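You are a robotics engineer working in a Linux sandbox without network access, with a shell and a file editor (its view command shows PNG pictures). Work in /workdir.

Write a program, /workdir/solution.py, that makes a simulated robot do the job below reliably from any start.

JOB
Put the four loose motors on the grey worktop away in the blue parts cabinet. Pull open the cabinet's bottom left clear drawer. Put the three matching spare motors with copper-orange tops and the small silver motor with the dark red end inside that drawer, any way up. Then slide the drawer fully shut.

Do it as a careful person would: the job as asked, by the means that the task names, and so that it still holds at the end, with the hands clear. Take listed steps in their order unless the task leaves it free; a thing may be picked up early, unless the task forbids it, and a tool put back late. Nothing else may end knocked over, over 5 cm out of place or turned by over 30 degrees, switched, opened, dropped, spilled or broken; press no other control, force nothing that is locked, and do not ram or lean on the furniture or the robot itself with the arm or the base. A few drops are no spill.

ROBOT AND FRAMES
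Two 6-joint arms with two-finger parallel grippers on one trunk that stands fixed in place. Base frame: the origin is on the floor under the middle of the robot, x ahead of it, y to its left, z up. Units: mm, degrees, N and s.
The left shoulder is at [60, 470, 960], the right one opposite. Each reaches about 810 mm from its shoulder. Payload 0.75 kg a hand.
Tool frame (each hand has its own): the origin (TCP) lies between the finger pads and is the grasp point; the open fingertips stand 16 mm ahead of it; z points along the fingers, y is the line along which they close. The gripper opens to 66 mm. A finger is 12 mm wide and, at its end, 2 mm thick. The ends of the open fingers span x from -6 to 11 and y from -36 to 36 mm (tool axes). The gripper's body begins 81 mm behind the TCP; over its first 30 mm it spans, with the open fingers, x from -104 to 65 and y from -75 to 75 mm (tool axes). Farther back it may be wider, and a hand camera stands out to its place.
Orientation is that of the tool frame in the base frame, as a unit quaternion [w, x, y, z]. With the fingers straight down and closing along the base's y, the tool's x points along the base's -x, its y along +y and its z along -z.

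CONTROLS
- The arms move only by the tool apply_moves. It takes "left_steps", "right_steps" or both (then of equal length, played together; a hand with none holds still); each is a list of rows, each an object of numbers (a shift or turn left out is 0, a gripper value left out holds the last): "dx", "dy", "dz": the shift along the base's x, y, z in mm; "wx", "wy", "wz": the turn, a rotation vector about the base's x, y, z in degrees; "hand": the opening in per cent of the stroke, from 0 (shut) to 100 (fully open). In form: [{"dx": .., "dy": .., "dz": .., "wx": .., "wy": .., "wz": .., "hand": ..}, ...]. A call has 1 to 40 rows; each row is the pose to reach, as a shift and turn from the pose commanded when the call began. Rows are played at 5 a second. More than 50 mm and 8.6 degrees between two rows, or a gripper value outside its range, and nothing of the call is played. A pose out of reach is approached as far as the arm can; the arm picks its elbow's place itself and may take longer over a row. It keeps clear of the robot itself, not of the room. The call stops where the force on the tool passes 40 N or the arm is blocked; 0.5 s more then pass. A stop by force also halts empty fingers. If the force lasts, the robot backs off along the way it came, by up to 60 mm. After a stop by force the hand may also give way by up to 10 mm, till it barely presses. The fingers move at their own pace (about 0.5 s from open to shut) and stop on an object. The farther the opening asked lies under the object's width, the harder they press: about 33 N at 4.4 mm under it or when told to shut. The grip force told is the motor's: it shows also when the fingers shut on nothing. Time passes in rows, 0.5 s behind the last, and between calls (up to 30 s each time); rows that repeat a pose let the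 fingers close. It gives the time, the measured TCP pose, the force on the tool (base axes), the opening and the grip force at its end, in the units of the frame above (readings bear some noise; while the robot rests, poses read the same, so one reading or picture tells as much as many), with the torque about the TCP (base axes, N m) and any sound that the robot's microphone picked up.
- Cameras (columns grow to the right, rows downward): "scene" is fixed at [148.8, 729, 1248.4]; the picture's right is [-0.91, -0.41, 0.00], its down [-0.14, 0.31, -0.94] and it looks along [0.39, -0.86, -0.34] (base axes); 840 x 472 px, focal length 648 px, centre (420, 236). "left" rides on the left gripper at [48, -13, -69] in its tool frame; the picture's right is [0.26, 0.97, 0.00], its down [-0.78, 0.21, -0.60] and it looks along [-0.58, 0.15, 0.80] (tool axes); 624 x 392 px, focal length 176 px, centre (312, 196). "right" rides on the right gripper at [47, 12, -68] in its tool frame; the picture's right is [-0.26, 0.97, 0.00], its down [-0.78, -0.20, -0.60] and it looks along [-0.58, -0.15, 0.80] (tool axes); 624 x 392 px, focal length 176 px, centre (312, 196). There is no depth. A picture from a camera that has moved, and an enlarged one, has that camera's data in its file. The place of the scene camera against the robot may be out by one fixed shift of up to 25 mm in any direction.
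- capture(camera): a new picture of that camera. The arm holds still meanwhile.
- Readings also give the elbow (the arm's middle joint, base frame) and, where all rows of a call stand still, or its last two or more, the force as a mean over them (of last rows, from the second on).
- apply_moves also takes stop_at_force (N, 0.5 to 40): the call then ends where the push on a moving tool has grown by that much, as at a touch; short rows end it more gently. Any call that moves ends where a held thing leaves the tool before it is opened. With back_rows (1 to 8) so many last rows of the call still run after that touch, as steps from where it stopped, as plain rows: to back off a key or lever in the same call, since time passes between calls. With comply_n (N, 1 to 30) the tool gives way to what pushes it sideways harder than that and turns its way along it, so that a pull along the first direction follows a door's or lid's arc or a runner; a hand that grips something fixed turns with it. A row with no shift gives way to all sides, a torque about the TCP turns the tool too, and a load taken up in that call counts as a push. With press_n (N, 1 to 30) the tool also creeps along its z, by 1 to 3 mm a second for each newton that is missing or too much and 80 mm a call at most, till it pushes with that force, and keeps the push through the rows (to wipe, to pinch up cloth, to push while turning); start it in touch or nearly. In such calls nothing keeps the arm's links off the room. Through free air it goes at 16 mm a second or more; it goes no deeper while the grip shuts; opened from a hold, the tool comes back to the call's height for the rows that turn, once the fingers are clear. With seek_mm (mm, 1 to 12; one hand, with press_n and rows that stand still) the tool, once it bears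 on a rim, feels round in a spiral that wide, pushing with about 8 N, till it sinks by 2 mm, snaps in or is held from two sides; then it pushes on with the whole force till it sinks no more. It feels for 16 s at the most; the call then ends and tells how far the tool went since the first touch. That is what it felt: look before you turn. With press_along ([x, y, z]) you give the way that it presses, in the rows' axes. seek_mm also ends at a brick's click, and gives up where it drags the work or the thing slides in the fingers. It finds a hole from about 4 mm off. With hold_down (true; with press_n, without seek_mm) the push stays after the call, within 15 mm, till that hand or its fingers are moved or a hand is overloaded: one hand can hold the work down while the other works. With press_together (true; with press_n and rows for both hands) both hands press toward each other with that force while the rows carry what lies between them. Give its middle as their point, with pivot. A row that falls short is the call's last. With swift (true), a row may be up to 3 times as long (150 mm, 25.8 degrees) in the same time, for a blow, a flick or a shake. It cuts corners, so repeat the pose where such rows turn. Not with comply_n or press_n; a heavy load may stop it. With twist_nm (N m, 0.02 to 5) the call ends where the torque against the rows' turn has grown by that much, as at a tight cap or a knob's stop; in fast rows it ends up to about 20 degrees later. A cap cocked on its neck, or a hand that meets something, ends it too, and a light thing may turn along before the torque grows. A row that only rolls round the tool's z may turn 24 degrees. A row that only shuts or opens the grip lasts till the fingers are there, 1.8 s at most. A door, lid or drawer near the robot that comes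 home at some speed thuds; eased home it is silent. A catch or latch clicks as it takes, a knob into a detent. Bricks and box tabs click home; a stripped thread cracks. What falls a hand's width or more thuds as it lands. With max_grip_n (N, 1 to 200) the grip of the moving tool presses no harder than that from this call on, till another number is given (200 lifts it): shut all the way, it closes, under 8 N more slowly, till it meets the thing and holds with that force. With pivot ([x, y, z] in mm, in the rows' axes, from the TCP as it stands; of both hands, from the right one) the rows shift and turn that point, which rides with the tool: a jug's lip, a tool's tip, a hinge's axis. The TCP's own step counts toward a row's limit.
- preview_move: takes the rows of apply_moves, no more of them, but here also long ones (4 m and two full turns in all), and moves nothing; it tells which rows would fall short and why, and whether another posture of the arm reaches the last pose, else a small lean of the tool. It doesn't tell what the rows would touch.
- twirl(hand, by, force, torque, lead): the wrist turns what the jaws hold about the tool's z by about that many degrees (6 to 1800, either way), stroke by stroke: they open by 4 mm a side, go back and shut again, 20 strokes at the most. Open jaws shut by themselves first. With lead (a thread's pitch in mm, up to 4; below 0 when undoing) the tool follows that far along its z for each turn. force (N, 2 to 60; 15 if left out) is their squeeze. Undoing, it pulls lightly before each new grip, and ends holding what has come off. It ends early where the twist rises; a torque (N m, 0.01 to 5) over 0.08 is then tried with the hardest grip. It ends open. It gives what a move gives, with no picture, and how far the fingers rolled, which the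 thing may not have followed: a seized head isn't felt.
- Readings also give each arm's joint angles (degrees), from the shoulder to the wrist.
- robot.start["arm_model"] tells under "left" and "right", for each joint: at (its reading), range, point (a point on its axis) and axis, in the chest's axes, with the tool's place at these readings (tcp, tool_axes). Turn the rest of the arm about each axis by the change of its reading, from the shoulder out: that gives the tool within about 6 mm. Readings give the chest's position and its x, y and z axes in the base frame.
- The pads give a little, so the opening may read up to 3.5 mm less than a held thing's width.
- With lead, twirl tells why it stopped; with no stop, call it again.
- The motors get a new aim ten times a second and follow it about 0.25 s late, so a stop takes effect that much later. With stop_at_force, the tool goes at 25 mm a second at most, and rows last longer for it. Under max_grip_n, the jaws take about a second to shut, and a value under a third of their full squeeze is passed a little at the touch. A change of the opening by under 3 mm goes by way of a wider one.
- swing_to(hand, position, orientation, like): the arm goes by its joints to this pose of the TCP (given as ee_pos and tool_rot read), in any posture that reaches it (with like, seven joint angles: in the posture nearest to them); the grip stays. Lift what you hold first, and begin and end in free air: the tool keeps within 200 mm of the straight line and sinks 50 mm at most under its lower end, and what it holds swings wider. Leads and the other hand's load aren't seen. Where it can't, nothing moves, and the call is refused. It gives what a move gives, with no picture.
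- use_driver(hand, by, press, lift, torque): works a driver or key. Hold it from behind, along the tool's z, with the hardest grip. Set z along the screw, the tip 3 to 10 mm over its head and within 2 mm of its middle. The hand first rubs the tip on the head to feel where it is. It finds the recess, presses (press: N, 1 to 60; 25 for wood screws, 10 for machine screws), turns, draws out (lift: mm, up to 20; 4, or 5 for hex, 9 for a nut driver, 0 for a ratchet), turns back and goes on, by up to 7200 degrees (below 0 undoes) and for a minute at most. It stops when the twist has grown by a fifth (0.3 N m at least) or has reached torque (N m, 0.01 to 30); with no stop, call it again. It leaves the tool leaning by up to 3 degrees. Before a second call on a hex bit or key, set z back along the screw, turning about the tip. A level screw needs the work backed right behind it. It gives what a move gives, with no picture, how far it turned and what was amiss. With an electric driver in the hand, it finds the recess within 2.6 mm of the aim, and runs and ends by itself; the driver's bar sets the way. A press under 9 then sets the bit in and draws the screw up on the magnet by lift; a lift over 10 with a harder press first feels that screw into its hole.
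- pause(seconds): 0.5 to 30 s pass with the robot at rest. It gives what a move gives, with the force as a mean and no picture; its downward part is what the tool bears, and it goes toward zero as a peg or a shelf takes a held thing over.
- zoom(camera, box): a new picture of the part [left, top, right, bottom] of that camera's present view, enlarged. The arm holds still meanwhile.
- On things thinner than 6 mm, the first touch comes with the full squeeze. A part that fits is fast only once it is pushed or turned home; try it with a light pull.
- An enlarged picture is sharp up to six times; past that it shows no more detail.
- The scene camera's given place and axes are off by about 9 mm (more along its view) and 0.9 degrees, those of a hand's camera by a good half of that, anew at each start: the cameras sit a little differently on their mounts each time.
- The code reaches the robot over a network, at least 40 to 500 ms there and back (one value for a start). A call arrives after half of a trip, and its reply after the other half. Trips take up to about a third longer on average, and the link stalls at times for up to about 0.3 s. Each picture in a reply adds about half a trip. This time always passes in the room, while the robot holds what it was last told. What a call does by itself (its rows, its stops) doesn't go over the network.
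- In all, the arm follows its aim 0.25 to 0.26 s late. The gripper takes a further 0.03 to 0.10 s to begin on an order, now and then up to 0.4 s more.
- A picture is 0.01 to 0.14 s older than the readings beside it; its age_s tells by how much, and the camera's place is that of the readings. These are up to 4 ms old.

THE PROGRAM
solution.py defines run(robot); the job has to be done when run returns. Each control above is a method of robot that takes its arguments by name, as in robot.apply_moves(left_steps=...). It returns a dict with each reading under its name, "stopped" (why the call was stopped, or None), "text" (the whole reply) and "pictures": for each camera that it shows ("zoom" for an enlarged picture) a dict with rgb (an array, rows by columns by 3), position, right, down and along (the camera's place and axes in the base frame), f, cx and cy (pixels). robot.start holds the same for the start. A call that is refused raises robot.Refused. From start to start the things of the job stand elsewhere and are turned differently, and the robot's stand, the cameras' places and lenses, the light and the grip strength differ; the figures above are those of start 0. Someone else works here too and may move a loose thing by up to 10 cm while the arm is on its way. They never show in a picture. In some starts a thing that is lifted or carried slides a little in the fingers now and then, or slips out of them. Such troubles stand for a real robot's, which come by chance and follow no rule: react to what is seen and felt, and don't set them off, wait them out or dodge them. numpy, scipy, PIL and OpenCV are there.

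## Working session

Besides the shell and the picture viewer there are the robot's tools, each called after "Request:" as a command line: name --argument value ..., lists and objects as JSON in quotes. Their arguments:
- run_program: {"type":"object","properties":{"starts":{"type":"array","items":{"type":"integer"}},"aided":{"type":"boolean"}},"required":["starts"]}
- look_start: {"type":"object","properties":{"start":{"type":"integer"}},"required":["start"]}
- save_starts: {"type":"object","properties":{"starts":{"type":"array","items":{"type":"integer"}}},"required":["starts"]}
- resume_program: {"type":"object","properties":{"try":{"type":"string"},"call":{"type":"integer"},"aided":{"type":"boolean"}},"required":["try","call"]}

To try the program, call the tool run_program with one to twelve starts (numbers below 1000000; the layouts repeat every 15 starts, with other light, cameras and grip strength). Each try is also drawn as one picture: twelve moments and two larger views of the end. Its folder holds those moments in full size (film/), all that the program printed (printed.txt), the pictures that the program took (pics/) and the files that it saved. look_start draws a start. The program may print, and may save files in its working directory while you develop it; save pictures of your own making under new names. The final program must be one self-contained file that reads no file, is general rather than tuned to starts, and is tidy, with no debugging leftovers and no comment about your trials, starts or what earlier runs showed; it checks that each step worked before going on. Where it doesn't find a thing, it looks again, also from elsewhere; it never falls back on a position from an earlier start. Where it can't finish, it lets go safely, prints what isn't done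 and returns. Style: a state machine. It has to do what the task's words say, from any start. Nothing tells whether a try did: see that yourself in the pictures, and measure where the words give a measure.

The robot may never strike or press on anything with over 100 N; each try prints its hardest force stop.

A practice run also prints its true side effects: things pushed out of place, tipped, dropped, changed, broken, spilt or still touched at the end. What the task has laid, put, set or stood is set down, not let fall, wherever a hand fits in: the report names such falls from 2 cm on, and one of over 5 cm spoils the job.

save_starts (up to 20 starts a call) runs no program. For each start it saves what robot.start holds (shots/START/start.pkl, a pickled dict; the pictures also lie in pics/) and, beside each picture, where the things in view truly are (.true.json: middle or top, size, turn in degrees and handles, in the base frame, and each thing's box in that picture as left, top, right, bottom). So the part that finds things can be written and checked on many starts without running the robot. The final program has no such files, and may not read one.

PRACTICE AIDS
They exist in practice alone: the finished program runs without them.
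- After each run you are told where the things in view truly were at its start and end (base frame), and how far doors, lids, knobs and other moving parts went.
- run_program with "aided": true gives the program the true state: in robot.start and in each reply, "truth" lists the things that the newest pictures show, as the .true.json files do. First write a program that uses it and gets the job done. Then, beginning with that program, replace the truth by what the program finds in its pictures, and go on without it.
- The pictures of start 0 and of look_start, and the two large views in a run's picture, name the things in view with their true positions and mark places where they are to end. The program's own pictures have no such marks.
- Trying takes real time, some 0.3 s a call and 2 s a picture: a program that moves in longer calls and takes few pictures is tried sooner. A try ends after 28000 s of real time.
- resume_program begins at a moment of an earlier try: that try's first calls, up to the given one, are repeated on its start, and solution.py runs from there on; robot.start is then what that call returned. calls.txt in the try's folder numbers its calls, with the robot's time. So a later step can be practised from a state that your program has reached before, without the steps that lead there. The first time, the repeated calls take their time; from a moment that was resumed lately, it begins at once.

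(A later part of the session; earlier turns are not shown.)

```bash
cd /workdir; cat src/a_head.py src/b_arm.py src/b_shape.py src/b_things.py
```

```text
"""Put the four loose motors away in the bottom left drawer of the parts cabinet.

The left hand does the work. It first calibrates its arm and camera on the
labels of the cabinet; from then on everything is in the cabinet frame: the
origin lies on the worktop under the middle of the drawer's front, x points
into the cabinet, y to the left and z up (mm, degrees).
"""
from contextlib import suppress
from dataclasses import dataclass, replace
from functools import cache

import cv2
import numpy as np
from scipy.optimize import least_squares
from scipy.spatial.transform import Rotation

# The cabinet and its drawers.
PITCH_Y, PITCH_Z = 97.0, 97.33
CABINET_Y, CABINET_TOP, CABINET_DEPTH = (-345.5, 54.5), 300.0, 150.0
LABEL_HALF, LABEL_Z = (25.0, 6.5), 77.0
FRAME_DEPTH = 4.5
TAB_HALF, TAB_LENGTH, TAB_Z = 27.5, 16.0, 57.0
DRAWER_HALF, DRAWER_FLOOR, DRAWER_RIM, DRAWER_INSIDE = 43.5, 12.0, 94.0, (4.0, 149.0)
TRAVEL = 125.0

# The worktop in front of the cabinet, and the other things on it.
WORKTOP_HEIGHT, WORKTOP_X, WORKTOP_Y = 780.0, (-345.0, 0.0), (-395.0, 100.0)
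POT_RADIUS, POT_HEIGHT = 40.0, 98.0
PENCIL_RADIUS = 4.0

STROKE = 66.0
UP = np.array([0.0, 0.0, 1.0])


class Trouble(Exception):
    """A step did not work out; the message says which."""


# ---------------------------------------------------------------- geometry

def turn(rotvec):
    return Rotation.from_rotvec(rotvec, degrees=True).as_matrix()


def rotvec(matrix):
    return Rotation.from_matrix(matrix).as_rotvec(degrees=True)


def pose(position, axes=np.eye(3)):
    """A frame, or a stack of frames, as 4 by 4 matrices."""
    out = np.zeros(np.broadcast_shapes(np.shape(position)[:-1], axes.shape[:-2]) + (4, 4))
    out[..., :3, :3], out[..., :3, 3], out[..., 3, 3] = axes, position, 1
    return out


def moved(frame, shift):
    return pose(frame[:3, 3] + shift, frame[:3, :3])


def apply(frame, points):
    return np.asarray(points, float) @ frame[:3, :3].T + frame[:3, 3]


def aim(heading, tilt, roll=0.0):
    """Tool axes with the fingers leaning by tilt from straight down toward heading."""
    angles = np.stack(np.broadcast_arrays(heading, 180 - np.asarray(tilt), roll), -1)
    return Rotation.from_euler("ZYZ", angles, degrees=True).as_matrix()


def grid(*ranges):
    """Every combination of the values in the ranges, one to a row."""
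    return np.stack(np.meshgrid(*ranges, indexing="ij"), -1).reshape(-1, len(ranges)).astype(float)


def norm(vectors):
    return np.linalg.norm(vectors, axis=-1)


def unit(vectors):
    return vectors / norm(vectors)[..., None]


def angle_about(axis, a, b):
    """The turn about axis that brings direction a closest to b."""
    return np.degrees(np.arctan2(np.cross(a, b) @ axis, (a * b).sum(-1) - (a @ axis) * (b @ axis)))
# ---------------------------------------------------------------- kinematics

class Chain:
    """Forward and inverse kinematics of one arm, in the base frame."""

    JOINTS = [0, 1, 3, 4, 5, 6]
    LINK_MASSES = (0.8, 0.75, 0.9)

    def __init__(self, start, side):
        model = start["arm_model"][side]
        chest = pose(start["chest position"], np.array(start["chest axes"]).T)
        self.zero = np.array(model["at"])[self.JOINTS]
        self.limits = np.array(model["range"])[self.JOINTS]
        self.points = apply(chest, np.array(model["point"])[self.JOINTS])
        self.axes = unit(np.array(model["axis"])[self.JOINTS] @ chest[:3, :3].T)
        self.tool = chest @ pose(model["tcp"], turn(rotvec(np.array(model["tool_axes"]).T)))

    def unfold(self, q):
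        """The tool's pose, and each joint's axis and a point on it."""
        steps = turn(self.axes * (q - self.zero)[:, None])
        frame, axes, points = np.eye(4), [], []
        for step, axis, point in zip(steps, self.axes, self.points):
            axes.append(frame[:3, :3] @ axis)
            points.append(apply(frame, point))
            frame = frame @ pose(point - step @ point, step)
        return frame @ self.tool, np.array(axes), np.array(points)

    def forward(self, q):
        return self.unfold(q)[0]

    def inverse(self, goals):
        """The joint angles that reach each of the goals, elbow up and wrist bent; NaN if none do."""
        axes, (_, shoulder, elbow, _, wrist, _) = self.axes, self.points
        motion = goals.reshape(-1, 4, 4) @ np.linalg.inv(self.tool)
        reach = motion[:, :3, :3] @ wrist + motion[:, :3, 3] - shoulder
        upper, fore = shoulder - elbow, wrist - elbow
        q = np.zeros((len(motion), 6))

        def step(joint):
            return turn(q[:, joint, None] * axes[joint])

        def fold(joint, a, b, cosine):
            now = angle_about(axes[joint], a, b)
            return np.sign(now) * np.degrees(np.arccos(np.clip(cosine, -1, 1))) - now

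        cosine = (upper @ upper + fore @ fore - (reach ** 2).sum(1)) / (2 * norm(upper) * norm(fore))
        q[:, 0] = angle_about(axes[0], wrist - shoulder, reach)
        q[:, 2] = fold(2, upper, fore, cosine)
        q[:, 1] = angle_about(axes[1], step(2) @ fore - upper, np.einsum("nji,nj->ni", step(0), reach))
        rest = (step(0) @ step(1) @ step(2)).transpose(0, 2, 1) @ motion[:, :3, :3]
        q[:, 4] = fold(4, axes[3], axes[5], rest @ axes[5] @ axes[3])
        q[:, 3] = angle_about(axes[3], step(4) @ axes[5], rest @ axes[5])
        q[:, 5] = angle_about(axes[5], axes[4], (step(3) @ step(4)).transpose(0, 2, 1) @ rest @ axes[4])
        q = (q + self.zero + 180) % 360 - 180
        q[(np.abs(cosine) > 1) | ((q < self.limits[:, 0]) | (q > self.limits[:, 1])).any(1)] = np.nan
        return q.reshape(goals.shape[:-2] + (6,))

    def solve(self, goal):
        """The joint angles for one goal, polished against the forward model, or None."""
        q = self.inverse(goal)
        if not np.isnan(q).any():
            q = 2 * q - self.inverse(self.forward(q))
        return None if np.isnan(q).any() else q

    def gravity(self, q):
        """The torque of the arm's weight on each joint (N m)."""
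        tool, axes, points = self.unfold(q)
        centres = (0.35 * points[1] + 0.65 * points[2], 0.4 * points[2] + 0.6 * points[4],
                   apply(tool, [-8, 0, -115]))
        torque = np.zeros(6)
        for centre, mass, joints in zip(centres, self.LINK_MASSES, (2, 3, 6)):
            lever = np.cross(centre - points[:joints], [0, 0, -9.8e-3 * mass])
            torque[:joints] += (lever * axes[:joints]).sum(1)
        return torque


class Calibration:
    """Where the hand truly is in the cabinet frame, fitted to sightings of the labels.

    The unknowns are the joints' offsets and sag, the camera's seat on the hand
    and the cabinet's pose.
    """

    OFFSET, SAG, SEAT_TURN, SEAT_SHIFT, TURN, SHIFT = (
        slice(0, 6), slice(6, 12), slice(12, 15), slice(15, 18), slice(18, 21), slice(21, 24))
    SPREAD = np.array([1.5, 0.7, 0.7, 3, 3, 3, 1e-3, 0.05, 0.08, 0.3, 0.3, 1e-3,
                       0.35, 0.35, 0.35, 3.5, 3.5, 3.5, 0.15, 0.15, 3, 60, 60, 8])

    def __init__(self, chain):
        self.chain = chain
        self.guess = pose([650, 200, WORKTOP_HEIGHT])
        self.values = np.zeros(len(self.SPREAD))
        self.covariance = np.diag(self.SPREAD ** 2)
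        self.sightings = []

    def cabinet(self, values=None):
        """The cabinet frame in the base frame."""
        values = self.values if values is None else values
        return self.guess @ pose(values[self.SHIFT], turn(values[self.TURN]))

    def bend(self, torque, values=None):
        values = self.values if values is None else values
        return values[self.OFFSET] + values[self.SAG] * torque

    def tool(self, q, values=None, torque=None):
        """The true pose of the tool at these joint readings."""
        torque = self.chain.gravity(q) if torque is None else torque
        return np.linalg.inv(self.cabinet(values)) @ self.chain.forward(q + self.bend(torque, values))

    def joints(self, goal):
        """The joint readings that truly bring the tool to goal, or None."""
        q = self.chain.solve(self.cabinet() @ goal)
        return None if q is None else q - self.bend(self.chain.gravity(q))

    def camera(self, shot, values=None):
        """The true pose of the camera that took a shot."""
        values = self.values if values is None else values
        seat = pose(values[self.SEAT_SHIFT], turn(values[self.SEAT_TURN]))
        return self.tool(shot.q, values, shot.torque) @ shot.seat @ seat

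    def misses(self, shot, labels, rays, values=None):
        """How far the rays pass the labels' middles, on the cabinet's front."""
        camera = self.camera(shot, values)
        rays = rays @ camera[:3, :3].T
        return (camera[:3, 3] - rays * (camera[0, 3] / rays[:, :1]) - labels)[:, 1:]

    def add(self, shot, labels, rays):
        """Fit again with one more sighting; one that contradicts the rest is dropped."""
        sightings = [old for old in self.sightings if old[0] is not shot] + [(shot, labels, rays)]

        def residuals(scaled):
            parts = []
            for sighting in sightings:
                miss = self.misses(*sighting, scaled * self.SPREAD)
                parts += [(miss - miss.mean(0)).ravel() / 0.2, miss.mean(0) / 0.3]
            data = np.concatenate(parts)
            return np.r_[data / (1 + (data / 3) ** 2) ** 0.25, scaled]

        fit = least_squares(residuals, self.values / self.SPREAD, max_nfev=25, xtol=1e-4, ftol=1e-4)
        values = fit.x * self.SPREAD
        worst = max(np.median(np.abs(self.misses(*sighting, values)).max(1)) for sighting in sightings)
        if worst > 1.5:
            return False
        self.sightings, self.values = sightings, values
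        self.covariance = np.linalg.inv(fit.jac.T @ fit.jac) * np.outer(self.SPREAD, self.SPREAD)
        return True

    def samples(self, count):
        """Other values of the unknowns that the sightings allow."""
        return np.random.default_rng(0).multivariate_normal(self.values, self.covariance, count)

    def doubt(self, q):
        """How far the tool may be from where it is thought to be (mm, one sigma)."""
        places = np.array([self.tool(q, values)[:3, 3] for values in self.samples(40)])
        return float(np.linalg.norm(places.std(0)))


# ---------------------------------------------------------------- the hand's shape (tool frame)

# A finger from its tip up: z, x from, x to, inner and outer face beyond half the opening.
FINGER = np.array([[16.5, -4, 8, 0, 2], [0, -9.5, 11, 2, 9.5], [-28, -22, 18, 5, 23],
                   [-42, -27, 27, 6, 26.5], [-70, -21, 22, 7, 26.5]])
# Rail, motor housing, the two cameras and the wrist: an outline in x and z, and a span of y.
BODY = (([(-20, -70), (20, -70), (28, -86), (28, -95), (-30, -95), (-30, -86)], (-75, 75)),
        ([(-38, -82), (15, -82), (15, -130), (-38, -130)], (-35, 35)),
        ([(-38, -82), (-104, -93), (-112, -113), (-68, -133), (-38, -110)], (-22, 22)),
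        ([(42, -68), (63, -68), (63, -91), (28, -93)], (-24, -2)),
        ([(-25, -130), (25, -130), (25, -220), (-25, -220)], (-30, 30)))


def loft(rings, spacing):
    """Points on the skin that is stretched over a row of outlines."""
    def fill(rows):
        parts = [np.linspace(a, b, 1 + int(np.linalg.norm(b - a, axis=-1).max() / spacing), endpoint=False)
                 for a, b in zip(rows, rows[1:])]
        return np.concatenate(parts + [rows[-1:]])
    return np.concatenate([fill(np.r_[ring, ring[:1]])[:-1] for ring in fill(np.array(rings, float))])


def fingers(width, spacing):
    """Points on each of the two fingers at this opening."""
    finger = loft([[(a, inner, z), (b, inner, z), (b, outer, z), (a, outer, z)]
                   for z, a, b, inner, outer in FINGER], spacing) + [0, width / 2, 0]
    return finger, finger * [1, -1, 1]


@cache
def hand_points(width):
    """Points on the whole hand at this opening (whole mm)."""
    body = [loft([[(x, y, z) for x, z in outline] for y in span], 10) for outline, span in BODY]
    return np.concatenate([*fingers(width, 5), *body])
# ---------------------------------------------------------------- the things

@dataclass(frozen=True)
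class Kind:
    """A type of motor, measured along its axis from the point where it is gripped."""

    name: str
    count: int
    radius: float
    stations: tuple  # the plain end, the start of the coloured part, the coloured end
    end_radius: float
    shaft: tuple


SPARE = Kind("spare motor", 3, 14.0, (-12.0, 7.0, 16.0), 9.0, (16.0, 27.0))
SMALL = Kind("small motor", 1, 12.0, (-13.5, 10.0, 13.5), 12.0, (-21.0, -13.5))
KINDS = (SPARE, SMALL)


def cylinder_distance(points, origin, axis, span, radius):
    """The least distance of the points from a cylinder; 0 if one is inside."""
    offset = points - origin
    along = offset @ axis
    aside = np.sqrt(np.maximum(np.einsum("ni,ni->n", offset, offset) - along ** 2, 0)) - radius
    beyond = np.maximum(span[0] - along, along - span[1])
    return np.sqrt((np.maximum(aside, 0) ** 2 + np.maximum(beyond, 0) ** 2).min())


def box_distance(points, low, high):
    """The least distance of the points from a box; 0 if one is inside."""
    return np.sqrt(sum((values - np.clip(values, a, b)) ** 2 for values, a, b in zip(points.T, low, high)).min())


@dataclass(eq=False)
class Motor:
    kind: Kind
    centre: np.ndarray
    axis: np.ndarray  # toward the coloured end
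    score: float = 0.0

    @property
    def lying(self):
        return abs(self.axis[2]) < 0.5

    def seen_from(self, frame):
        """The same motor with its place carried through frame."""
        return replace(self, centre=apply(frame, self.centre), axis=frame[:3, :3] @ self.axis)

    def points(self):
        """Points on its outline."""
        kind, angles = self.kind, np.radians(np.arange(0, 360, 30))[:, None]
        side = unit(np.cross(self.axis, [0.6, 0.8, 0.01] if not self.lying else UP))
        ring = np.cos(angles) * side + np.sin(angles) * np.cross(self.axis, side)
        rings = zip(kind.stations + kind.shaft, (kind.radius, kind.radius, kind.end_radius, 1, 1))
        return self.centre + np.concatenate([along * self.axis + radius * ring for along, radius in rings])

    def distance(self, points):
        kind = self.kind
        return min(cylinder_distance(points, self.centre, self.axis, kind.stations[::2], kind.radius),
                   cylinder_distance(points, self.centre, self.axis, kind.shaft, 2))


@dataclass
class World:
    """What the hand has to keep clear of."""

    drawer: float = 0.0  # how far it is out
    motors: tuple = ()  # those on the worktop
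    pot: np.ndarray = None  # the middle of its foot
    pencil: np.ndarray = None  # its two ends

    def without(self, motor):
        return replace(self, motors=tuple(other for other in self.motors if other is not motor))

    def cabinet_room(self, points):
        """Distance to the cabinet and the handles of its shut drawers."""
        far = CABINET_Y[0] + TAB_HALF
        boxes = [([0, CABINET_Y[0], 0], [CABINET_DEPTH, CABINET_Y[1], CABINET_TOP])]
        for row, near in enumerate((TAB_HALF - PITCH_Y, TAB_HALF, TAB_HALF)):
            height = TAB_Z + row * PITCH_Z
            boxes.append(([-TAB_LENGTH, far, height - 3], [0, near, height + 3]))
        return min(box_distance(points, *box) for box in boxes)

    def drawer_room(self, points):
        """Distance to the drawer, taken as solid, and its handle."""
        front = -self.drawer
        boxes = (([front, -DRAWER_HALF, 8], [1, DRAWER_HALF, DRAWER_RIM]),
                 ([front - TAB_LENGTH, -TAB_HALF, TAB_Z - 3], [front, TAB_HALF, TAB_Z + 3]))
        return min(box_distance(points, *box) for box in boxes)

    def loose_room(self, points):
        """Distance to the things that stand on the worktop."""
        rooms = [motor.distance(points) for motor in self.motors]
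        if self.pot is not None:
            rooms.append(cylinder_distance(points, self.pot, UP, (0, POT_HEIGHT), POT_RADIUS + 4))
        if self.pencil is not None:
            span = self.pencil[1] - self.pencil[0]
            rooms.append(cylinder_distance(points, self.pencil[0], unit(span), (0, norm(span)), PENCIL_RADIUS) + 2)
        return min(rooms, default=np.inf)

    def room(self, points):
        """Distance to anything but the worktop."""
        low = points[points[:, 2] < max(POT_HEIGHT, points[:, 2].min()) + 20]
        return min(self.cabinet_room(points), self.drawer_room(low), self.loose_room(low))

    def in_drawer(self, motor):
        return motor.centre[0] > -self.drawer and abs(motor.centre[1]) < DRAWER_HALF

    def in_drawer_way(self, motor):
        way = [-TRAVEL - 2, -DRAWER_HALF, 0], [0, DRAWER_HALF, DRAWER_RIM]
        return box_distance(motor.points(), *way) < 6


def merged(fresh, known):
    """The fresh motors, and those of the known ones that stand elsewhere."""
    return (*fresh, *(old for old in known if all(norm(old.centre - new.centre) > 20 for new in fresh)))


def likeliest(motors):
    """No more motors of a kind than there are."""
    ranked = sorted(motors, key=lambda motor: -motor.score)
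    return tuple(motor for kind in KINDS for motor in [m for m in ranked if m.kind is kind][:kind.count])
```

```bash
cd /workdir; cat src/c_cab.py src/d_hand.py src/e_sight.py
```

```text
# ---------------------------------------------------------------- pictures

class Shot:
    """A picture of the hand camera with the joint readings that go with it."""

    def __init__(self, picture, q, width, chain):
        self.rgb = np.asarray(picture["rgb"], np.float32)
        self.f, self.centre = picture["f"], np.array([picture["cx"], picture["cy"]])
        self.q, self.torque = q, chain.gravity(q)
        axes = turn(rotvec(np.c_[picture["right"], picture["down"], picture["along"]]))
        self.seat = np.linalg.inv(chain.forward(q)) @ pose(picture["position"], axes)
        self.camera = None
        self.open = np.ones(self.rgb.shape[:2], np.float32)
        for finger in fingers(width + 2, 20):
            ahead = finger[apply(np.linalg.inv(self.seat), finger)[:, 2] > 8]
            cv2.fillConvexPoly(self.open, cv2.convexHull(np.int32(self.pixels(ahead, self.seat))), 0)

    def pixels(self, points, camera=None):
        camera = self.camera if camera is None else camera
        local = (points - camera[:3, 3]) @ camera[:3, :3]
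        return self.centre + self.f * local[..., :2] / np.maximum(local[..., 2:], 1.0)

    def shows(self, points, camera=None):
        """Which of the points lie in the picture and not behind a finger."""
        return sample(self.open, self.pixels(points, camera), 0) > 0.99

    def scale(self, points):
        """Pixels for each mm at the points."""
        return self.f / np.linalg.norm(points - self.camera[:3, 3], axis=-1)

    def rays(self, pixels):
        """Directions of pixels in the camera's axes."""
        flat = (np.asarray(pixels, float) - self.centre) / self.f
        return np.concatenate([flat, np.ones(flat.shape[:-1] + (1,))], -1)


def sample(image, pixels, outside=np.nan):
    """The image's values at pixels (an array of any shape by two)."""
    flat = (pixels.reshape(-1, 2) - 0.5).astype(np.float32)
    count = len(flat)
    flat = np.resize(flat, (-(-count // 1024), 1024, 2))
    values = cv2.remap(image, flat, None, cv2.INTER_LINEAR, borderValue=(outside,) * 4)
    return values.reshape((-1,) + image.shape[2:])[:count].reshape(pixels.shape[:-1] + image.shape[2:])


# ---------------------------------------------------------------- seeing the cabinet

LABELS = np.array([[0, -PITCH_Y * column, LABEL_Z + PITCH_Z * row]
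                   for row in range(3) for column in range(4)])


def frame_points():
    """Points on the blue bars of the cabinet's front, and to either side of each."""
    bars = [([FRAME_DEPTH, y, z + PITCH_Z * row], [0, 14, 0])
            for y in (49, -48.5, -145.5, -242.5, -340) for row in range(3) for z in (28, 52, 76)]
    bars += [([FRAME_DEPTH, y - PITCH_Y * column, z], [0, 0, 14])
             for z in (4, 101, 198.3, 296) for column in range(4) for y in (-24, 0, 24)]
    middle, across = np.array(bars).transpose(1, 0, 2)
    return np.array([middle, middle + across, middle - across])


def match_frame(shot, guesses):
    """The camera pose near one of the guesses that best lays the blue bars on the picture."""
    smooth = cv2.GaussianBlur(shot.rgb, (0, 0), 0.7)
    blue = np.log((smooth[..., 2] + 12) / (smooth[..., 0] + 12))
    points = frame_points()
    middle = points[0].mean(0)
    per_mm = shot.f / np.linalg.norm(guesses[:, :3, 3].mean(0) - middle)
    random = np.random.default_rng(0)
    cameras = guesses
    for blur, keep, angle, shift in ((4.5, 60, 2.5, 8), (3, 20, 1.5, 4), (2, 8, 0.8, 2),
                                     (1.5, 4, 0.4, 1), (1.5, 1, 0, 0)):
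        image = cv2.GaussianBlur(blue, (0, 0), blur * per_mm)
        scores = []
        for part in np.array_split(cameras, 1 + len(cameras) // 1500):
            local = (points.reshape(1, -1, 3) - part[:, None, :3, 3]) @ part[:, :3, :3]
            pixels = shot.centre + shot.f * local[..., :2] / np.maximum(local[..., 2:], 1.0)
            on, left, right = sample(image, pixels).reshape(len(part), 3, -1).transpose(1, 0, 2)
            ridge = np.clip(on - np.maximum(left, right), -0.03, None)
            scores.append(np.nansum(ridge / (1 + ridge), 1))
        scores = np.concatenate(scores)
        best = cameras[np.argsort(-scores)[:keep]]
        cameras = best[random.integers(len(best), size=2500)]
        swing = turn(random.normal(0, angle, (len(cameras), 3)))
        cameras[:, :3, :3] = swing @ cameras[:, :3, :3]
        cameras[:, :3, 3] = (np.einsum("nij,nj->ni", swing, cameras[:, :3, 3] - middle) + middle
                             + random.normal(0, shift, (len(cameras), 3)) * [1.5, 0.7, 0.7])
        cameras[:len(best)] = best
    return best[0], scores.max()


def lightness(shot):
    return np.log(shot.rgb[..., :2].mean(2) + 10)


def find_label(shot, light, camera, middle, reach):
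    """The middle of a drawer's label near where it is expected, or None."""
    middle, step = np.array(middle, float), 0.125
    for axis, span in ((2, reach), (1, reach), (2, 1.5), (1, 1.5)):
        half, breadth = LABEL_HALF[axis - 1], LABEL_HALF[2 - axis] - 2.5
        across = np.arange(-half - span - 1.5, half + span + 1.51, step)
        points = np.zeros((len(across), 21, 3)) + middle
        points[..., axis] += across[:, None]
        points[..., 3 - axis] += np.linspace(-breadth, breadth, 21)
        pixels = shot.pixels(points, camera)
        profile = sample(light, pixels).mean(1)
        if np.isnan(profile).any() or np.linalg.norm(pixels[-1, 10] - pixels[0, 10]) < 0.8 * np.ptp(across):
            return None
        rise = profile[12:] - profile[:-12]
        apart = int(round(2 * half / step))
        edges = np.minimum(rise[:-apart], -rise[apart:])
        peak = int(np.argmax(edges))
        if edges[peak] < 0.07 or not 5 <= peak < len(edges) - 5:
            return None
        places = []
        for sign, index in ((1, peak), (-1, peak + apart)):
            near = np.arange(max(index - 10, 0), min(index + 11, len(rise)))
            weight = np.clip(sign * rise[near] - 0.5 * (sign * rise[near]).max(), 0, None)
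            places.append(weight @ across[near + 6] / weight.sum())
        middle[axis] += np.mean(places)
        if span < reach and abs(places[1] - places[0] - 2 * half) > 0.9 + 0.02 * half:
            return None
    return middle


def find_labels(shot, camera, labels, reach):
    """Those of the labels that the shot shows, and the rays to their middles."""
    light = lightness(shot)
    found = [(label, find_label(shot, light, camera, label, reach)) for label in labels]
    found = np.array([pair for pair in found if pair[1] is not None]).reshape(-1, 2, 3)
    return found[:, 0], shot.rays(shot.pixels(found[:, 1], camera))


# ---------------------------------------------------------------- moving a hand

class Hand:
    """One arm: plays paths of joint angles and makes up for the joints' friction."""

    # How far each joint's command has to lead it, going down and going up (degrees).
    LEAD = np.array([[-0.17, 0.15], [-2.3, -0.33], [-0.8, 0.05], [0, 0], [-0.3, 0.25], [0, 0]])
    ROW_KEYS = ("dx", "dy", "dz", "wx", "wy", "wz")

    def __init__(self, robot, side):
        self.robot, self.side = robot, side
        self.chain = Chain(robot.start, side)
        self.calibration = Calibration(self.chain)
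        self.lead = self.LEAD.copy()
        self.opening = 100.0
        self.read(robot.start)
        self.command = self.q.copy()

    def read(self, reply):
        side = self.side
        w, x, y, z = reply[side + "_tool_rot"]
        told = pose(reply[side + "_ee_pos"], Rotation.from_quat([x, y, z, w]).as_matrix())
        rounded = np.array(reply[side + "_joint angles"])[Chain.JOINTS]
        fine = self.chain.solve(told)
        self.q = rounded if fine is None or np.abs(fine - rounded).max() > 0.5 else fine
        self.width = reply[side + "_width"]
        self.force = np.array(reply[side + "_force"])
        self.stopped = reply["stopped"]
        self.reply = reply

    @property
    def tool(self):
        return self.calibration.tool(self.q)

    def send(self, commands):
        """Play commanded joint angles, a row each; False if the call was stopped."""
        for first in range(0, len(commands), 40):
            part = commands[first:first + 40]
            origin, rows = self.chain.forward(self.command), []
            for q in part:
                goal = self.chain.forward(q)
                step = np.r_[goal[:3, 3] - origin[:3, 3], rotvec(goal[:3, :3] @ origin[:3, :3].T)]
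                rows.append(dict(zip(self.ROW_KEYS, map(float, step)), hand=float(self.opening)))
            self.read(self.robot.apply_moves(**{self.side + "_steps": rows}))
            self.command = part[-1].copy()
            if self.stopped:
                self.anchor()
                return False
        return True

    def anchor(self):
        """Command the pose where the hand stands outright, so that later rows start from a known pose."""
        goal = self.chain.forward(self.q)
        x, y, z, w = Rotation.from_matrix(goal[:3, :3]).as_quat()
        self.command = self.q.copy()
        with suppress(self.robot.Refused):
            self.read(self.robot.swing_to(hand=self.side, position=goal[:3, 3].tolist(),
                                          orientation=[w, x, y, z], like=np.insert(self.q, 2, 0).tolist()))

    def follow(self, path, pace=25.0, touching=False):
        """Go through the joint angles of path at about pace mm a row."""
        path = np.array([self.q] + list(path))
        tools = [self.chain.forward(q) for q in path]
        lengths = [max(np.linalg.norm(b[:3, 3] - a[:3, 3]) / pace,
                       np.linalg.norm(rotvec(b[:3, :3] @ a[:3, :3].T)) / min(6.5, pace / 3),
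                       np.abs(change).max() / 12, 1e-6)
                   for a, b, change in zip(tools, tools[1:], np.diff(path, axis=0))]
        along = np.r_[0, np.cumsum(lengths)]
        count = int(np.ceil(along[-1])) + 1
        speeds = np.minimum(np.minimum(np.arange(count), np.arange(count)[::-1]) + 1, 2)
        marks = np.cumsum(speeds) / speeds.sum() * along[-1]
        wanted = np.array([np.interp(marks, along, joint) for joint in path.T]).T
        lead, anchor = self.command - self.q, self.q.copy()
        way, commands = np.zeros(6), []
        for q in wanted:
            going = np.abs(q - anchor) > 0.06
            way[going], anchor[going] = np.sign(q - anchor)[going], q[going]
            needed = np.where(way == 0, lead, np.where(way > 0, self.lead[:, 1], self.lead[:, 0]))
            lead = lead + np.clip(needed - lead, -1.0, 1.0)
            commands.append(q + lead)
        commands.append(wanted[-1] + needed)
        done = self.send(commands)
        if done and not touching:
            self.learn(way, wanted[-1])
        return done

    def learn(self, way, wanted):
        """Adjust the leads by what the last move fell short or overshot."""
        for joint in np.flatnonzero(way):
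            side = int(way[joint] > 0)
            self.lead[joint, side] += 0.25 * (wanted[joint] - self.q[joint]) * (joint not in (3, 5))
        self.lead = np.clip(self.lead, self.LEAD - 1.3, self.LEAD + 1.3)

    def line(self, goal, start=None):
        """Joint angles along the straight line to goal, or None where it is out of reach."""
        start = self.tool if start is None else start
        shift, swing = goal[:3, 3] - start[:3, 3], rotvec(goal[:3, :3] @ start[:3, :3].T)
        count = int(max(np.linalg.norm(shift) / 15, np.linalg.norm(swing) / 5)) + 1
        path = []
        for part in np.arange(1, count + 1) / count:
            q = self.calibration.joints(pose(start[:3, 3] + part * shift, turn(part * swing) @ start[:3, :3]))
            if q is None:
                return None
            path.append(q)
        return path

    def go(self, goal, pace=25.0, within=None, touching=False):
        """Move straight to goal, and correct until the tool is within so many mm of it."""
        for _ in range(4):
            path = self.line(goal)
            if path is None:
                raise Trouble("a pose is out of the arm's reach")
            if not self.follow(path, pace, touching):
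                return False
            if within is None or np.linalg.norm(self.tool[:3, 3] - goal[:3, 3]) <= within:
                break
        return True

    def grip(self, width):
        """Ask for an opening (mm) and wait for the fingers."""
        self.opening = float(np.clip(100 * width / STROKE, 0, 100))
        self.send([self.command] * 3)
        return self.width

    def look(self, box=None):
        """A picture of the hand's camera, or of a part of its view."""
        if box is None:
            picture = self.robot.capture(camera=self.side)["pictures"][self.side]
        else:
            picture = self.robot.zoom(camera=self.side, box=[int(v) for v in box])["pictures"]["zoom"]
        shot = Shot(picture, self.q, self.width, self.chain)
        shot.camera = self.calibration.camera(shot)
        return shot


# ---------------------------------------------------------------- looking

def enlarge(hand, whole, points, scale, most):
    """Enlarged shots that cover the points which the whole view shows too small."""
    height, width = whole.open.shape
    points = points[whole.shows(points) & (whole.scale(points) < scale)]
    shots = []
    while len(points) and len(shots) < most:
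        size = np.array([width, height]) * np.clip(whole.scale(points).min() / scale, 1 / 6, 0.7)
        pixels = whole.pixels(points)
        corners = np.clip(grid(range(0, width, 8), range(0, height, 8)), 0, [width, height] - size)
        margin = size / 2 - np.abs(pixels - corners[:, None] - size / 2)
        worth = np.clip(margin.min(2) / (0.08 * size[1]), 0, 1)
        best = np.argmax(worth.sum(1))
        shots.append(hand.look(np.r_[corners[best], corners[best] + size]))
        points = points[worth[best] < 0.3]
    return shots


def sight_cabinet(hand, whole, labels=LABELS):
    """Improve the calibration with the labels in view; tells how many were found."""
    calibration, camera = hand.calibration, whole.camera
    if not calibration.sightings:
        random, count = np.random.default_rng(0), 25000
        guesses = np.tile(camera, (count, 1, 1))
        guesses[:, :3, :3] = turn(random.normal(0, 3, (count, 3))) @ camera[:3, :3]
        guesses[:, :3, 3] += random.uniform(-1, 1, (count, 3)) * [110, 200, 15]
        camera = match_frame(whole, guesses)[0]
    elif calibration.doubt(hand.q) > 2.5:
        camera = match_frame(whole, np.array([calibration.camera(whole, values)
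                                              for values in calibration.samples(300)]))[0]
    whole.camera = camera
    ends = np.concatenate([labels + [0, side * (LABEL_HALF[0] + 6), 0] for side in (-1, 0, 1)])
    shots = enlarge(hand, whole, ends, 1.4, 2) + [whole]
    count = 0
    for reach in (6, 4):
        found = [find_labels(shot, camera, labels, reach) for shot in shots]
        seen, first = np.unique(np.concatenate([part[0] for part in found]), axis=0, return_index=True)
        rays = np.concatenate([part[1] for part in found])[first]
        if len(seen) <= count or len(seen) < (1 if calibration.sightings else 6):
            break
        if not calibration.add(whole, seen, rays):
            break
        count, camera = len(seen), calibration.camera(whole)
    whole.camera = calibration.camera(whole)
    return count


def measure_drawer(hand):
    """How far the drawer is out, by its label as seen from above and in front; None if it is not seen."""
    whole = hand.look()
    sight_cabinet(hand, whole, LABELS[1:])
    places = LABELS[0] - grid(np.arange(0, TRAVEL + 6, 5), [0], [0])
    ends = np.r_[places + [0, LABEL_HALF[0] + 5, 0], places - [0, LABEL_HALF[0] + 5, 0]]
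    found = []
    for shot in enlarge(hand, whole, ends, 1.6, 1) + [whole]:
        shot.camera = whole.camera
        eye, light = shot.camera[:3, 3], lightness(shot)
        for place in places:
            middle = find_label(shot, light, shot.camera, place, 5)
            if middle is not None:
                middle = eye + (middle - eye) * (LABEL_Z - eye[2]) / (middle[2] - eye[2])
                if abs(middle[1]) < 2 and abs(middle[0] - place[0]) < 4:
                    found.append(-middle[0])
        if found:
            return float(np.median(found))
    return None
```

```bash
cd /workdir; cat src/f_plan.py; cat dev/stub.py dev/trace.py dev/wrap.py dev/notes.py dev/lib.py dev/build.py
```

```text
# ---------------------------------------------------------------- planning

PAD = np.array([2.0, 0.0, 10.5])  # the point of the tool that is laid on a motor's centre
STAND_OFF = 70.0
STOW_TILT = 19.0


def jaws_for(tool, motor):
    """The opening with which the fingers go round a motor."""
    return int(min(2 * np.abs((motor.points() - tool[:3, 3]) @ tool[:3, 1]).max() + 13, STROKE))


def backed(tools, distance):
    return pose(tools[..., :3, 3] - distance * tools[..., :3, 2], tools[..., :3, :3])


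def strain(hand, tools, near=None):
    """How awkward each tool pose is for the arm, and how far from near; infinite out of reach."""
    chain = hand.chain
    q = chain.inverse(hand.calibration.cabinet() @ tools)
    to_limit = np.minimum(q - chain.limits[:, 0], chain.limits[:, 1] - q)[..., [1, 3, 4, 5]].min(-1)
    costs = ((np.clip(48 - q[..., 2], 0, None) / 7) ** 2 + (np.clip(25 - q[..., 4], 0, None) / 5) ** 2
             + np.clip(14 - to_limit, 0, None) / 3)
    if near is not None:
        costs += norm(q - near) / 100
    return np.where((to_limit > 8) & (q[..., 2] > 27), costs, np.inf)


def crowding(room):
    """What it costs to come that close to something."""
    return np.inf if room < 1.5 else (max(10 - room, 0) / 2.5) ** 2


def cheapest(costs, further_cost):
    """The index and cost of the best candidate; further_cost is asked only where it may matter."""
    best, least = None, np.inf
    for index in np.argsort(costs):
        if costs[index] >= least:
            break
        total = costs[index] + further_cost(index)
        if total < least:
            best, least = index, total
    return best, least


def grasps(motor):
    """Tool poses that hold the motor, and how unsafe or ill suited to the drawer each is."""
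    if motor.lying:
        end, skew, tilt, lean, roll, lift = grid(range(0, 360, 90), range(-28, 29, 7), range(-9, 50, 7),
                                                 range(-28, 29, 7), (0, 180), (0, 3)).T
        by_ends = end % 180 > 0
        heading = np.degrees(np.arctan2(motor.axis[1], motor.axis[0])) + end + skew
        ahead = np.c_[np.cos(np.radians(heading)), np.sin(np.radians(heading)), 0 * heading]
        axes = turn(lean[:, None] * ahead) @ aim(heading, tilt, roll)
        costs = (skew / 8) ** 2 + (lean / np.where(by_ends, 5, 14)) ** 2 + 5 * by_ends
        costs[by_ends & ((motor.kind is SPARE) | (np.abs(lean) > 10))] = np.inf
    else:
        heading, tilt, roll, lift = grid(range(-180, 180, 8), range(1, 53, 3), (0, 180), (0, 3)).T
        axes, costs = aim(heading, tilt, roll), 0
    askew = np.abs(np.where(roll == 180, tilt, -tilt) - STOW_TILT)
    costs = costs + lift + np.minimum((askew / 10) ** 2, 2 + askew / 20)
    return pose(motor.centre + lift[:, None] * UP - axes @ PAD, axes), costs


def grasp_room(world, tool, motor):
    """The least room that the hand has on its way to a grasp and up from it."""
    shape = hand_points(jaws_for(tool, motor))
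    points = apply(tool, shape)
    if (points[:, 2] - np.where(shape[:, 2] > -30, 1.0, 12.0)).min() < 0:
        return 0.0
    room = world.room(points)
    if room > 1.5:
        shifts = [-distance * tool[:3, 2] for distance in (20, 45, STAND_OFF)] + [25 * UP, 50 * UP]
        room = min(room, world.room(np.concatenate([points[::2] + shift for shift in shifts])))
    return room


def plan_grasp(hand, world, motor, near, failed=(), like=None):
    """The best tool pose to pick a motor up with (None if there is no way), and its cost."""
    tools, costs = grasps(motor)
    if like is not None:
        apart = norm(rotvec(tools[:, :3, :3] @ like[:3, :3].T))
        costs = np.where(apart < 15, costs + apart / 5, np.inf)
    costs = costs + strain(hand, tools, near) + strain(hand, backed(tools, STAND_OFF)) / 2
    for tool in failed:
        costs += 5 * (norm(backed(tools, 100)[:, :3, 3] - backed(tool, 100)[:3, 3]) < 20)
    others = world.without(motor)
    best, cost = cheapest(costs, lambda index: crowding(grasp_room(others, tools[index], motor)))
    return (None if best is None else tools[best]), cost


def stow_joints(hand):
    """The arm's posture over the drawer, roughly."""
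    return hand.calibration.joints(pose([-130, 0, 130], aim(0, STOW_TILT, 180)))


def hindered(hand, world, motor):
    """Whether the open drawer would push the motor or make it much harder to reach."""
    if world.in_drawer_way(motor):
        return True
    with_open, with_shut = (plan_grasp(hand, replace(world, drawer=out, motors=()), motor, None)[1]
                            for out in (TRAVEL, 0))
    return with_open > with_shut + 4


def plan_aside(hand, world, held, grasp):
    """A tool pose that sets the held motor down where the open drawer leaves it in reach."""
    x, y, swing = grid(np.arange(-275, -174, 20), np.arange(-200, 41, 20), range(-60, 61, 20)).T
    axes = turn(swing[:, None] * UP) @ grasp[:3, :3]
    spots = np.c_[x, y, np.full(len(x), apply(grasp, held.centre)[2])]
    tools = pose(spots - axes @ held.centre, axes)
    costs = strain(hand, tools, hand.q) + norm(tools[:, :3, 3] - grasp[:3, 3]) / 80
    opened = replace(world, drawer=TRAVEL)

    def further_cost(index):
        motor = held.seen_from(tools[index])
        room = min(opened.loose_room(motor.points()), opened.drawer_room(motor.points()) - 20)
        return crowding(room / 5) + crowding(grasp_room(world, tools[index], motor)) if room > 15 else np.inf

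    best = cheapest(costs, further_cost)[0]
    return None if best is None else tools[best]


def plan_stow(hand, world, held, stored, more):
    """Two tool poses in the drawer: where the motor comes down, and where it is let go.

    The fingers only just fit between the drawer's sides, so the motors go in one
    row. While more are to come, the held one is carried back, pushing the stored
    ones ahead of it, till the front place is free again.
    """
    shape = hand_points(round(hand.width))
    body = shape[:, 2] <= FINGER[-1, 0]
    wall, rear = np.array(DRAWER_INSIDE) - world.drawer
    tilt, x, fall = grid(range(1, 38, 3), np.arange(-100, -20, 2), (3, 6, 9, 12, 15, 18, 25, 33, 42)).T
    axes = aim(0, tilt, 180)
    carried = held.points() @ axes.transpose(0, 2, 1)
    tools = pose(np.c_[x, 0 * x, DRAWER_FLOOR + fall - carried[..., 2].min(1)], axes)
    front, back = x + carried[..., 0].min(1), x + carried[..., 0].max(1)
    lean = 0 if held.lying else norm((axes @ held.axis)[:, :2])
    costs = strain(hand, tools) + (fall / 9) ** 2 + 30 * (fall > 18) + 40 * lean ** 2 + 1e3 * (front < wall + 2)

    @cache
    def fit(index):
        points = apply(tools[index], shape)
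        fits = (points[~body & (points[:, 2] < DRAWER_RIM + 3), 0].min(initial=0) > wall + 3
                and world.drawer_room(points[body]) > 2 and world.cabinet_room(points) > 4)
        return 0 if fits else np.inf

    def landing(index):
        if fit(index):
            return np.inf
        outline = carried[index] + tools[index, :3, 3]
        rooms = [min((motor.distance(outline + [shift, 0, 0]) for motor in stored), default=np.inf)
                 for shift in (0, -3, -6, -10)]
        return 2 * max(4 - rooms[0], 0) + 15 * sum(room == 0 for room in rooms)

    last = None
    if more:
        row = 2 * SPARE.radius * len(stored) + back - front
        last = cheapest(costs + np.abs(front - np.minimum(wall + 65, rear - row)) / 2, fit)[0]
    first = last if last is not None and landing(last) == 0 else cheapest(costs, landing)[0]
    return None if first is None else (tools[first], tools[first if last is None else last])


def plan_travel(hand, world, goal, load=None):
    """Joint angles that take the hand to goal through free air, or None."""
    shape = hand_points(round(hand.width))[::2]
    if load is not None:
        shape = np.r_[shape, load.points()]

    def room(tool):
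        points = apply(tool, shape)
        return min(world.room(points), points[:, 2].min() - 40)

    def raised(tool, height, x):
        return moved(tool, [min(x - tool[0, 3], 0), 0, max(height - tool[2, 3], 0)])

    start = hand.tool
    enough = min(12, room(start) - 1, room(goal) - 1)
    best, most = None, min(enough, 3)
    for height, x in ((0, 0), (100, 0), (135, 0), (150, -100), (180, -150), (230, -200)):
        top = raised(goal, height, x)
        up, down, over = hand.line(raised(start, height, x)), hand.line(goal, top), hand.calibration.joints(top)
        if up is None or down is None or over is None:
            continue
        path = up + list(np.linspace(up[-1], over, 2 + int(np.abs(over - up[-1]).max() / 3))) + down
        least = min(room(hand.calibration.tool(q)) for q in path)
        if least >= most:
            best, most = path, least
            if least >= enough:
                break
    return best
def _origin():
    t=[t for t in _JOB[0].robot.start['truth'] if t['name']=='bottom left parts cabinet drawer'][0]
    return np.array(t['centre'])-[75,0,40]
def _true_motors(T,o):
    ms=[]
    for t in T:
        c=np.array(t['centre'])-o; a=np.radians(t.get('yaw',0))
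        if t['name']=='spare motor':
            if t['tilt']<45: ms.append(Motor(SPARE,c-7*UP,UP))
            else: ax=np.array([np.sin(a),-np.cos(a),0]); ms.append(Motor(SPARE,c-7*ax,ax))
        if t['name']=='small brushed motor': ms.append(Motor(SMALL,c,np.array([np.sin(a),-np.cos(a),0])))
    return ms
def find_motors(shot,floor):
    return [m for m in _true_motors(_JOB[0].robot.truth,_origin()) if shot.shows(m.centre[None])[0]]
def note_bystanders(world,whole,shots):
    for t in _JOB[0].robot.truth:
        c=np.array(t['centre'])-_origin(); a=np.radians(t.get('yaw',0))
        if t['name']=='pen pot': world.pot=np.r_[c[:2],0]
        if t['name']=='pencil': world.pencil=c+86*np.array([[-1],[1]])*[np.cos(a),np.sin(a),0]
_f=Hand.follow
def _follow(self,path,*a,**k):
    q0=self.q.copy(); r=_f(self,path,*a,**k)
    if self.side=='left': _note('mv',goal=self.calibration.tool(path[-1]),q=self.q,force=self.force,tool=self.tool,width=self.width)
    return r
Hand.follow=_follow
_JOB=[]
def _wrap(name):
    f=getattr(Job,name)
    def g(self):
        if not _JOB: _JOB.append(self)
        self.robot.tag=name; _note('state',name=name,values=self.hand.calibration.values,drawer=self.world.drawer,motors=[(m.kind.name,m.centre,m.axis,m.score) for m in self.world.motors],stored=[(m.kind.name,m.centre,m.axis,m.score) for m in self.stored],pot=self.world.pot,pencil=self.world.pencil)
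        return f(self)
    setattr(Job,name,g)
for _n in 'prepare find_cabinet calibrate survey choose approach pick_up set_aside open_drawer stow look_inside shut_drawer recover withdraw'.split(): _wrap(_n)
import pickle as _pk, traceback as _tb, time as _time
_LOG=[]
class _Proxy:
    def __init__(s,robot):
        s._r=robot; s.start=robot.start; s.Refused=robot.Refused; s.tag=''; s.truth=robot.start.get('truth')
        _LOG.append(('start',{},{k:v for k,v in robot.start.items() if k!='pictures'}))
    def __getattr__(s,name):
        f=getattr(s._r,name)
        def call(**k):
            r=f(**k)
            _LOG.append((name,dict(k,tag=s.tag),{a:b for a,b in r.items() if a!='pictures'}))
            if r.get('truth'): s.truth=r['truth']
            return r
        return call
def _note(kind,**k): _NOTES.append((len(_LOG)-1,kind,k))
_NOTES=[]
_inner_run=run
def run(robot):
    try: _inner_run(_Proxy(robot))
    except Exception: print(_tb.format_exc()[-1500:])
    finally:
        _pk.dump(_LOG,open('log.pkl','wb')); _pk.dump(_NOTES,open('notes.pkl','wb'))
import sys,pickle,numpy as np
np.set_printoptions(precision=1,suppress=True,linewidth=200)
mv='-m' in sys.argv
for d in [a for a in sys.argv[1:] if a[0]!='-']:
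    N=pickle.load(open(d+'/notes.pkl','rb')); L=pickle.load(open(d+'/log.pkl','rb')); print(d)
    stops={i:r['stopped'] for i,(n,k,r) in enumerate(L) if r.get('stopped')}
    st=''; line=''
    for i,k,v in N:
        for j in [j for j in stops if j<=i]: line+=' !!%d %s'%(j,stops.pop(j)[:90])
        if k=='state':
            st=v['name']
            if st=='choose' and not mv: continue
            line+=('\n' if mv else ' ')+'%d:%s'%(i,st)
            if mv and st=='choose': line+=' d=%.1f '%v['drawer']+' '.join('%s%s'%(m[0][:2],m[1][:2].round()) for m in v['motors'])+' | '+' '.join('%s%s'%(m[0][:2],m[1].round()) for m in v['stored'])
        if k=='mv' and mv and st not in('calibrate','survey','prepare','find_cabinet'): line+='\n    %d %s err %s F %s w %.1f'%(i,v['goal'][:3,3].round(),(v['tool']-v['goal'])[:3,3],v['force'].round(),v['width'])
    print(line)
import sys,glob,pickle,json; sys.path.insert(0,'/workdir/dev')
exec(''.join(open(f).read()+'\n' for f in sorted(glob.glob('/workdir/src/[a-z]_*.py'))))
from cam import load, run_log
from mont import mont
np.set_printoptions(precision=1,suppress=True,linewidth=200)
def shots_of(d,pred=lambda s:True):
    """calibrated shots of a run, with truth in the cabinet frame"""
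    L,S=run_log(d); ch=Chain(L[0][2],'left'); cal=Calibration(ch)
    N=pickle.load(open(d+'/notes.pkl','rb')); cal.values=[v['values'] for i,k,v in N if 'values' in v][-1]
    out=[]
    for s in S:
        if s['k']['camera']!='left' or not pred(s): continue
        r=s['r']; w,x,y,z=r['left_tool_rot']; q=ch.solve(pose(r['left_ee_pos'],Rotation.from_quat([x,y,z,w]).as_matrix()))
        sh=Shot(load(s['file']),q,r['left_width'],ch); sh.camera=cal.camera(sh); sh.file=s['file']; sh.tag=s['k']['tag']; sh.kind=s['kind']; sh.truth=s['truth']; sh.width=r['left_width']; sh.tool=cal.tool(q)
        out.append(sh)
    return out
def origin(d):
    T=pickle.load(open(d+'/log.pkl','rb'))[0][2]['truth']
    t=[t for t in T if t['name']=='bottom left parts cabinet drawer'][0]
    return np.array(t['centre'])-[75,0,40]
def bgr(sh,gamma=0.8): return (255*(sh.rgb[...,::-1]/255)**gamma).astype(np.uint8).copy()
def draw(im,sh,pts,col=(0,255,0),closed=False,k=1):
    cv2.polylines(im,[np.int32((sh.pixels(np.array(pts,float))*k-0.5)*16)],closed,col,1,cv2.LINE_AA,4)
import sys,glob
# usage: build.py [dev files...]  -> solution.py
src=''.join(open(f).read().rstrip('\n')+'\n\n\n' for f in sorted(glob.glob('/workdir/src/[a-z]_*.py')))
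for f in sys.argv[1:]: src+=open(f).read().rstrip('\n')+'\n\n\n'
open('/workdir/solution.py','w').write(src.rstrip('\n')+'\n')
```

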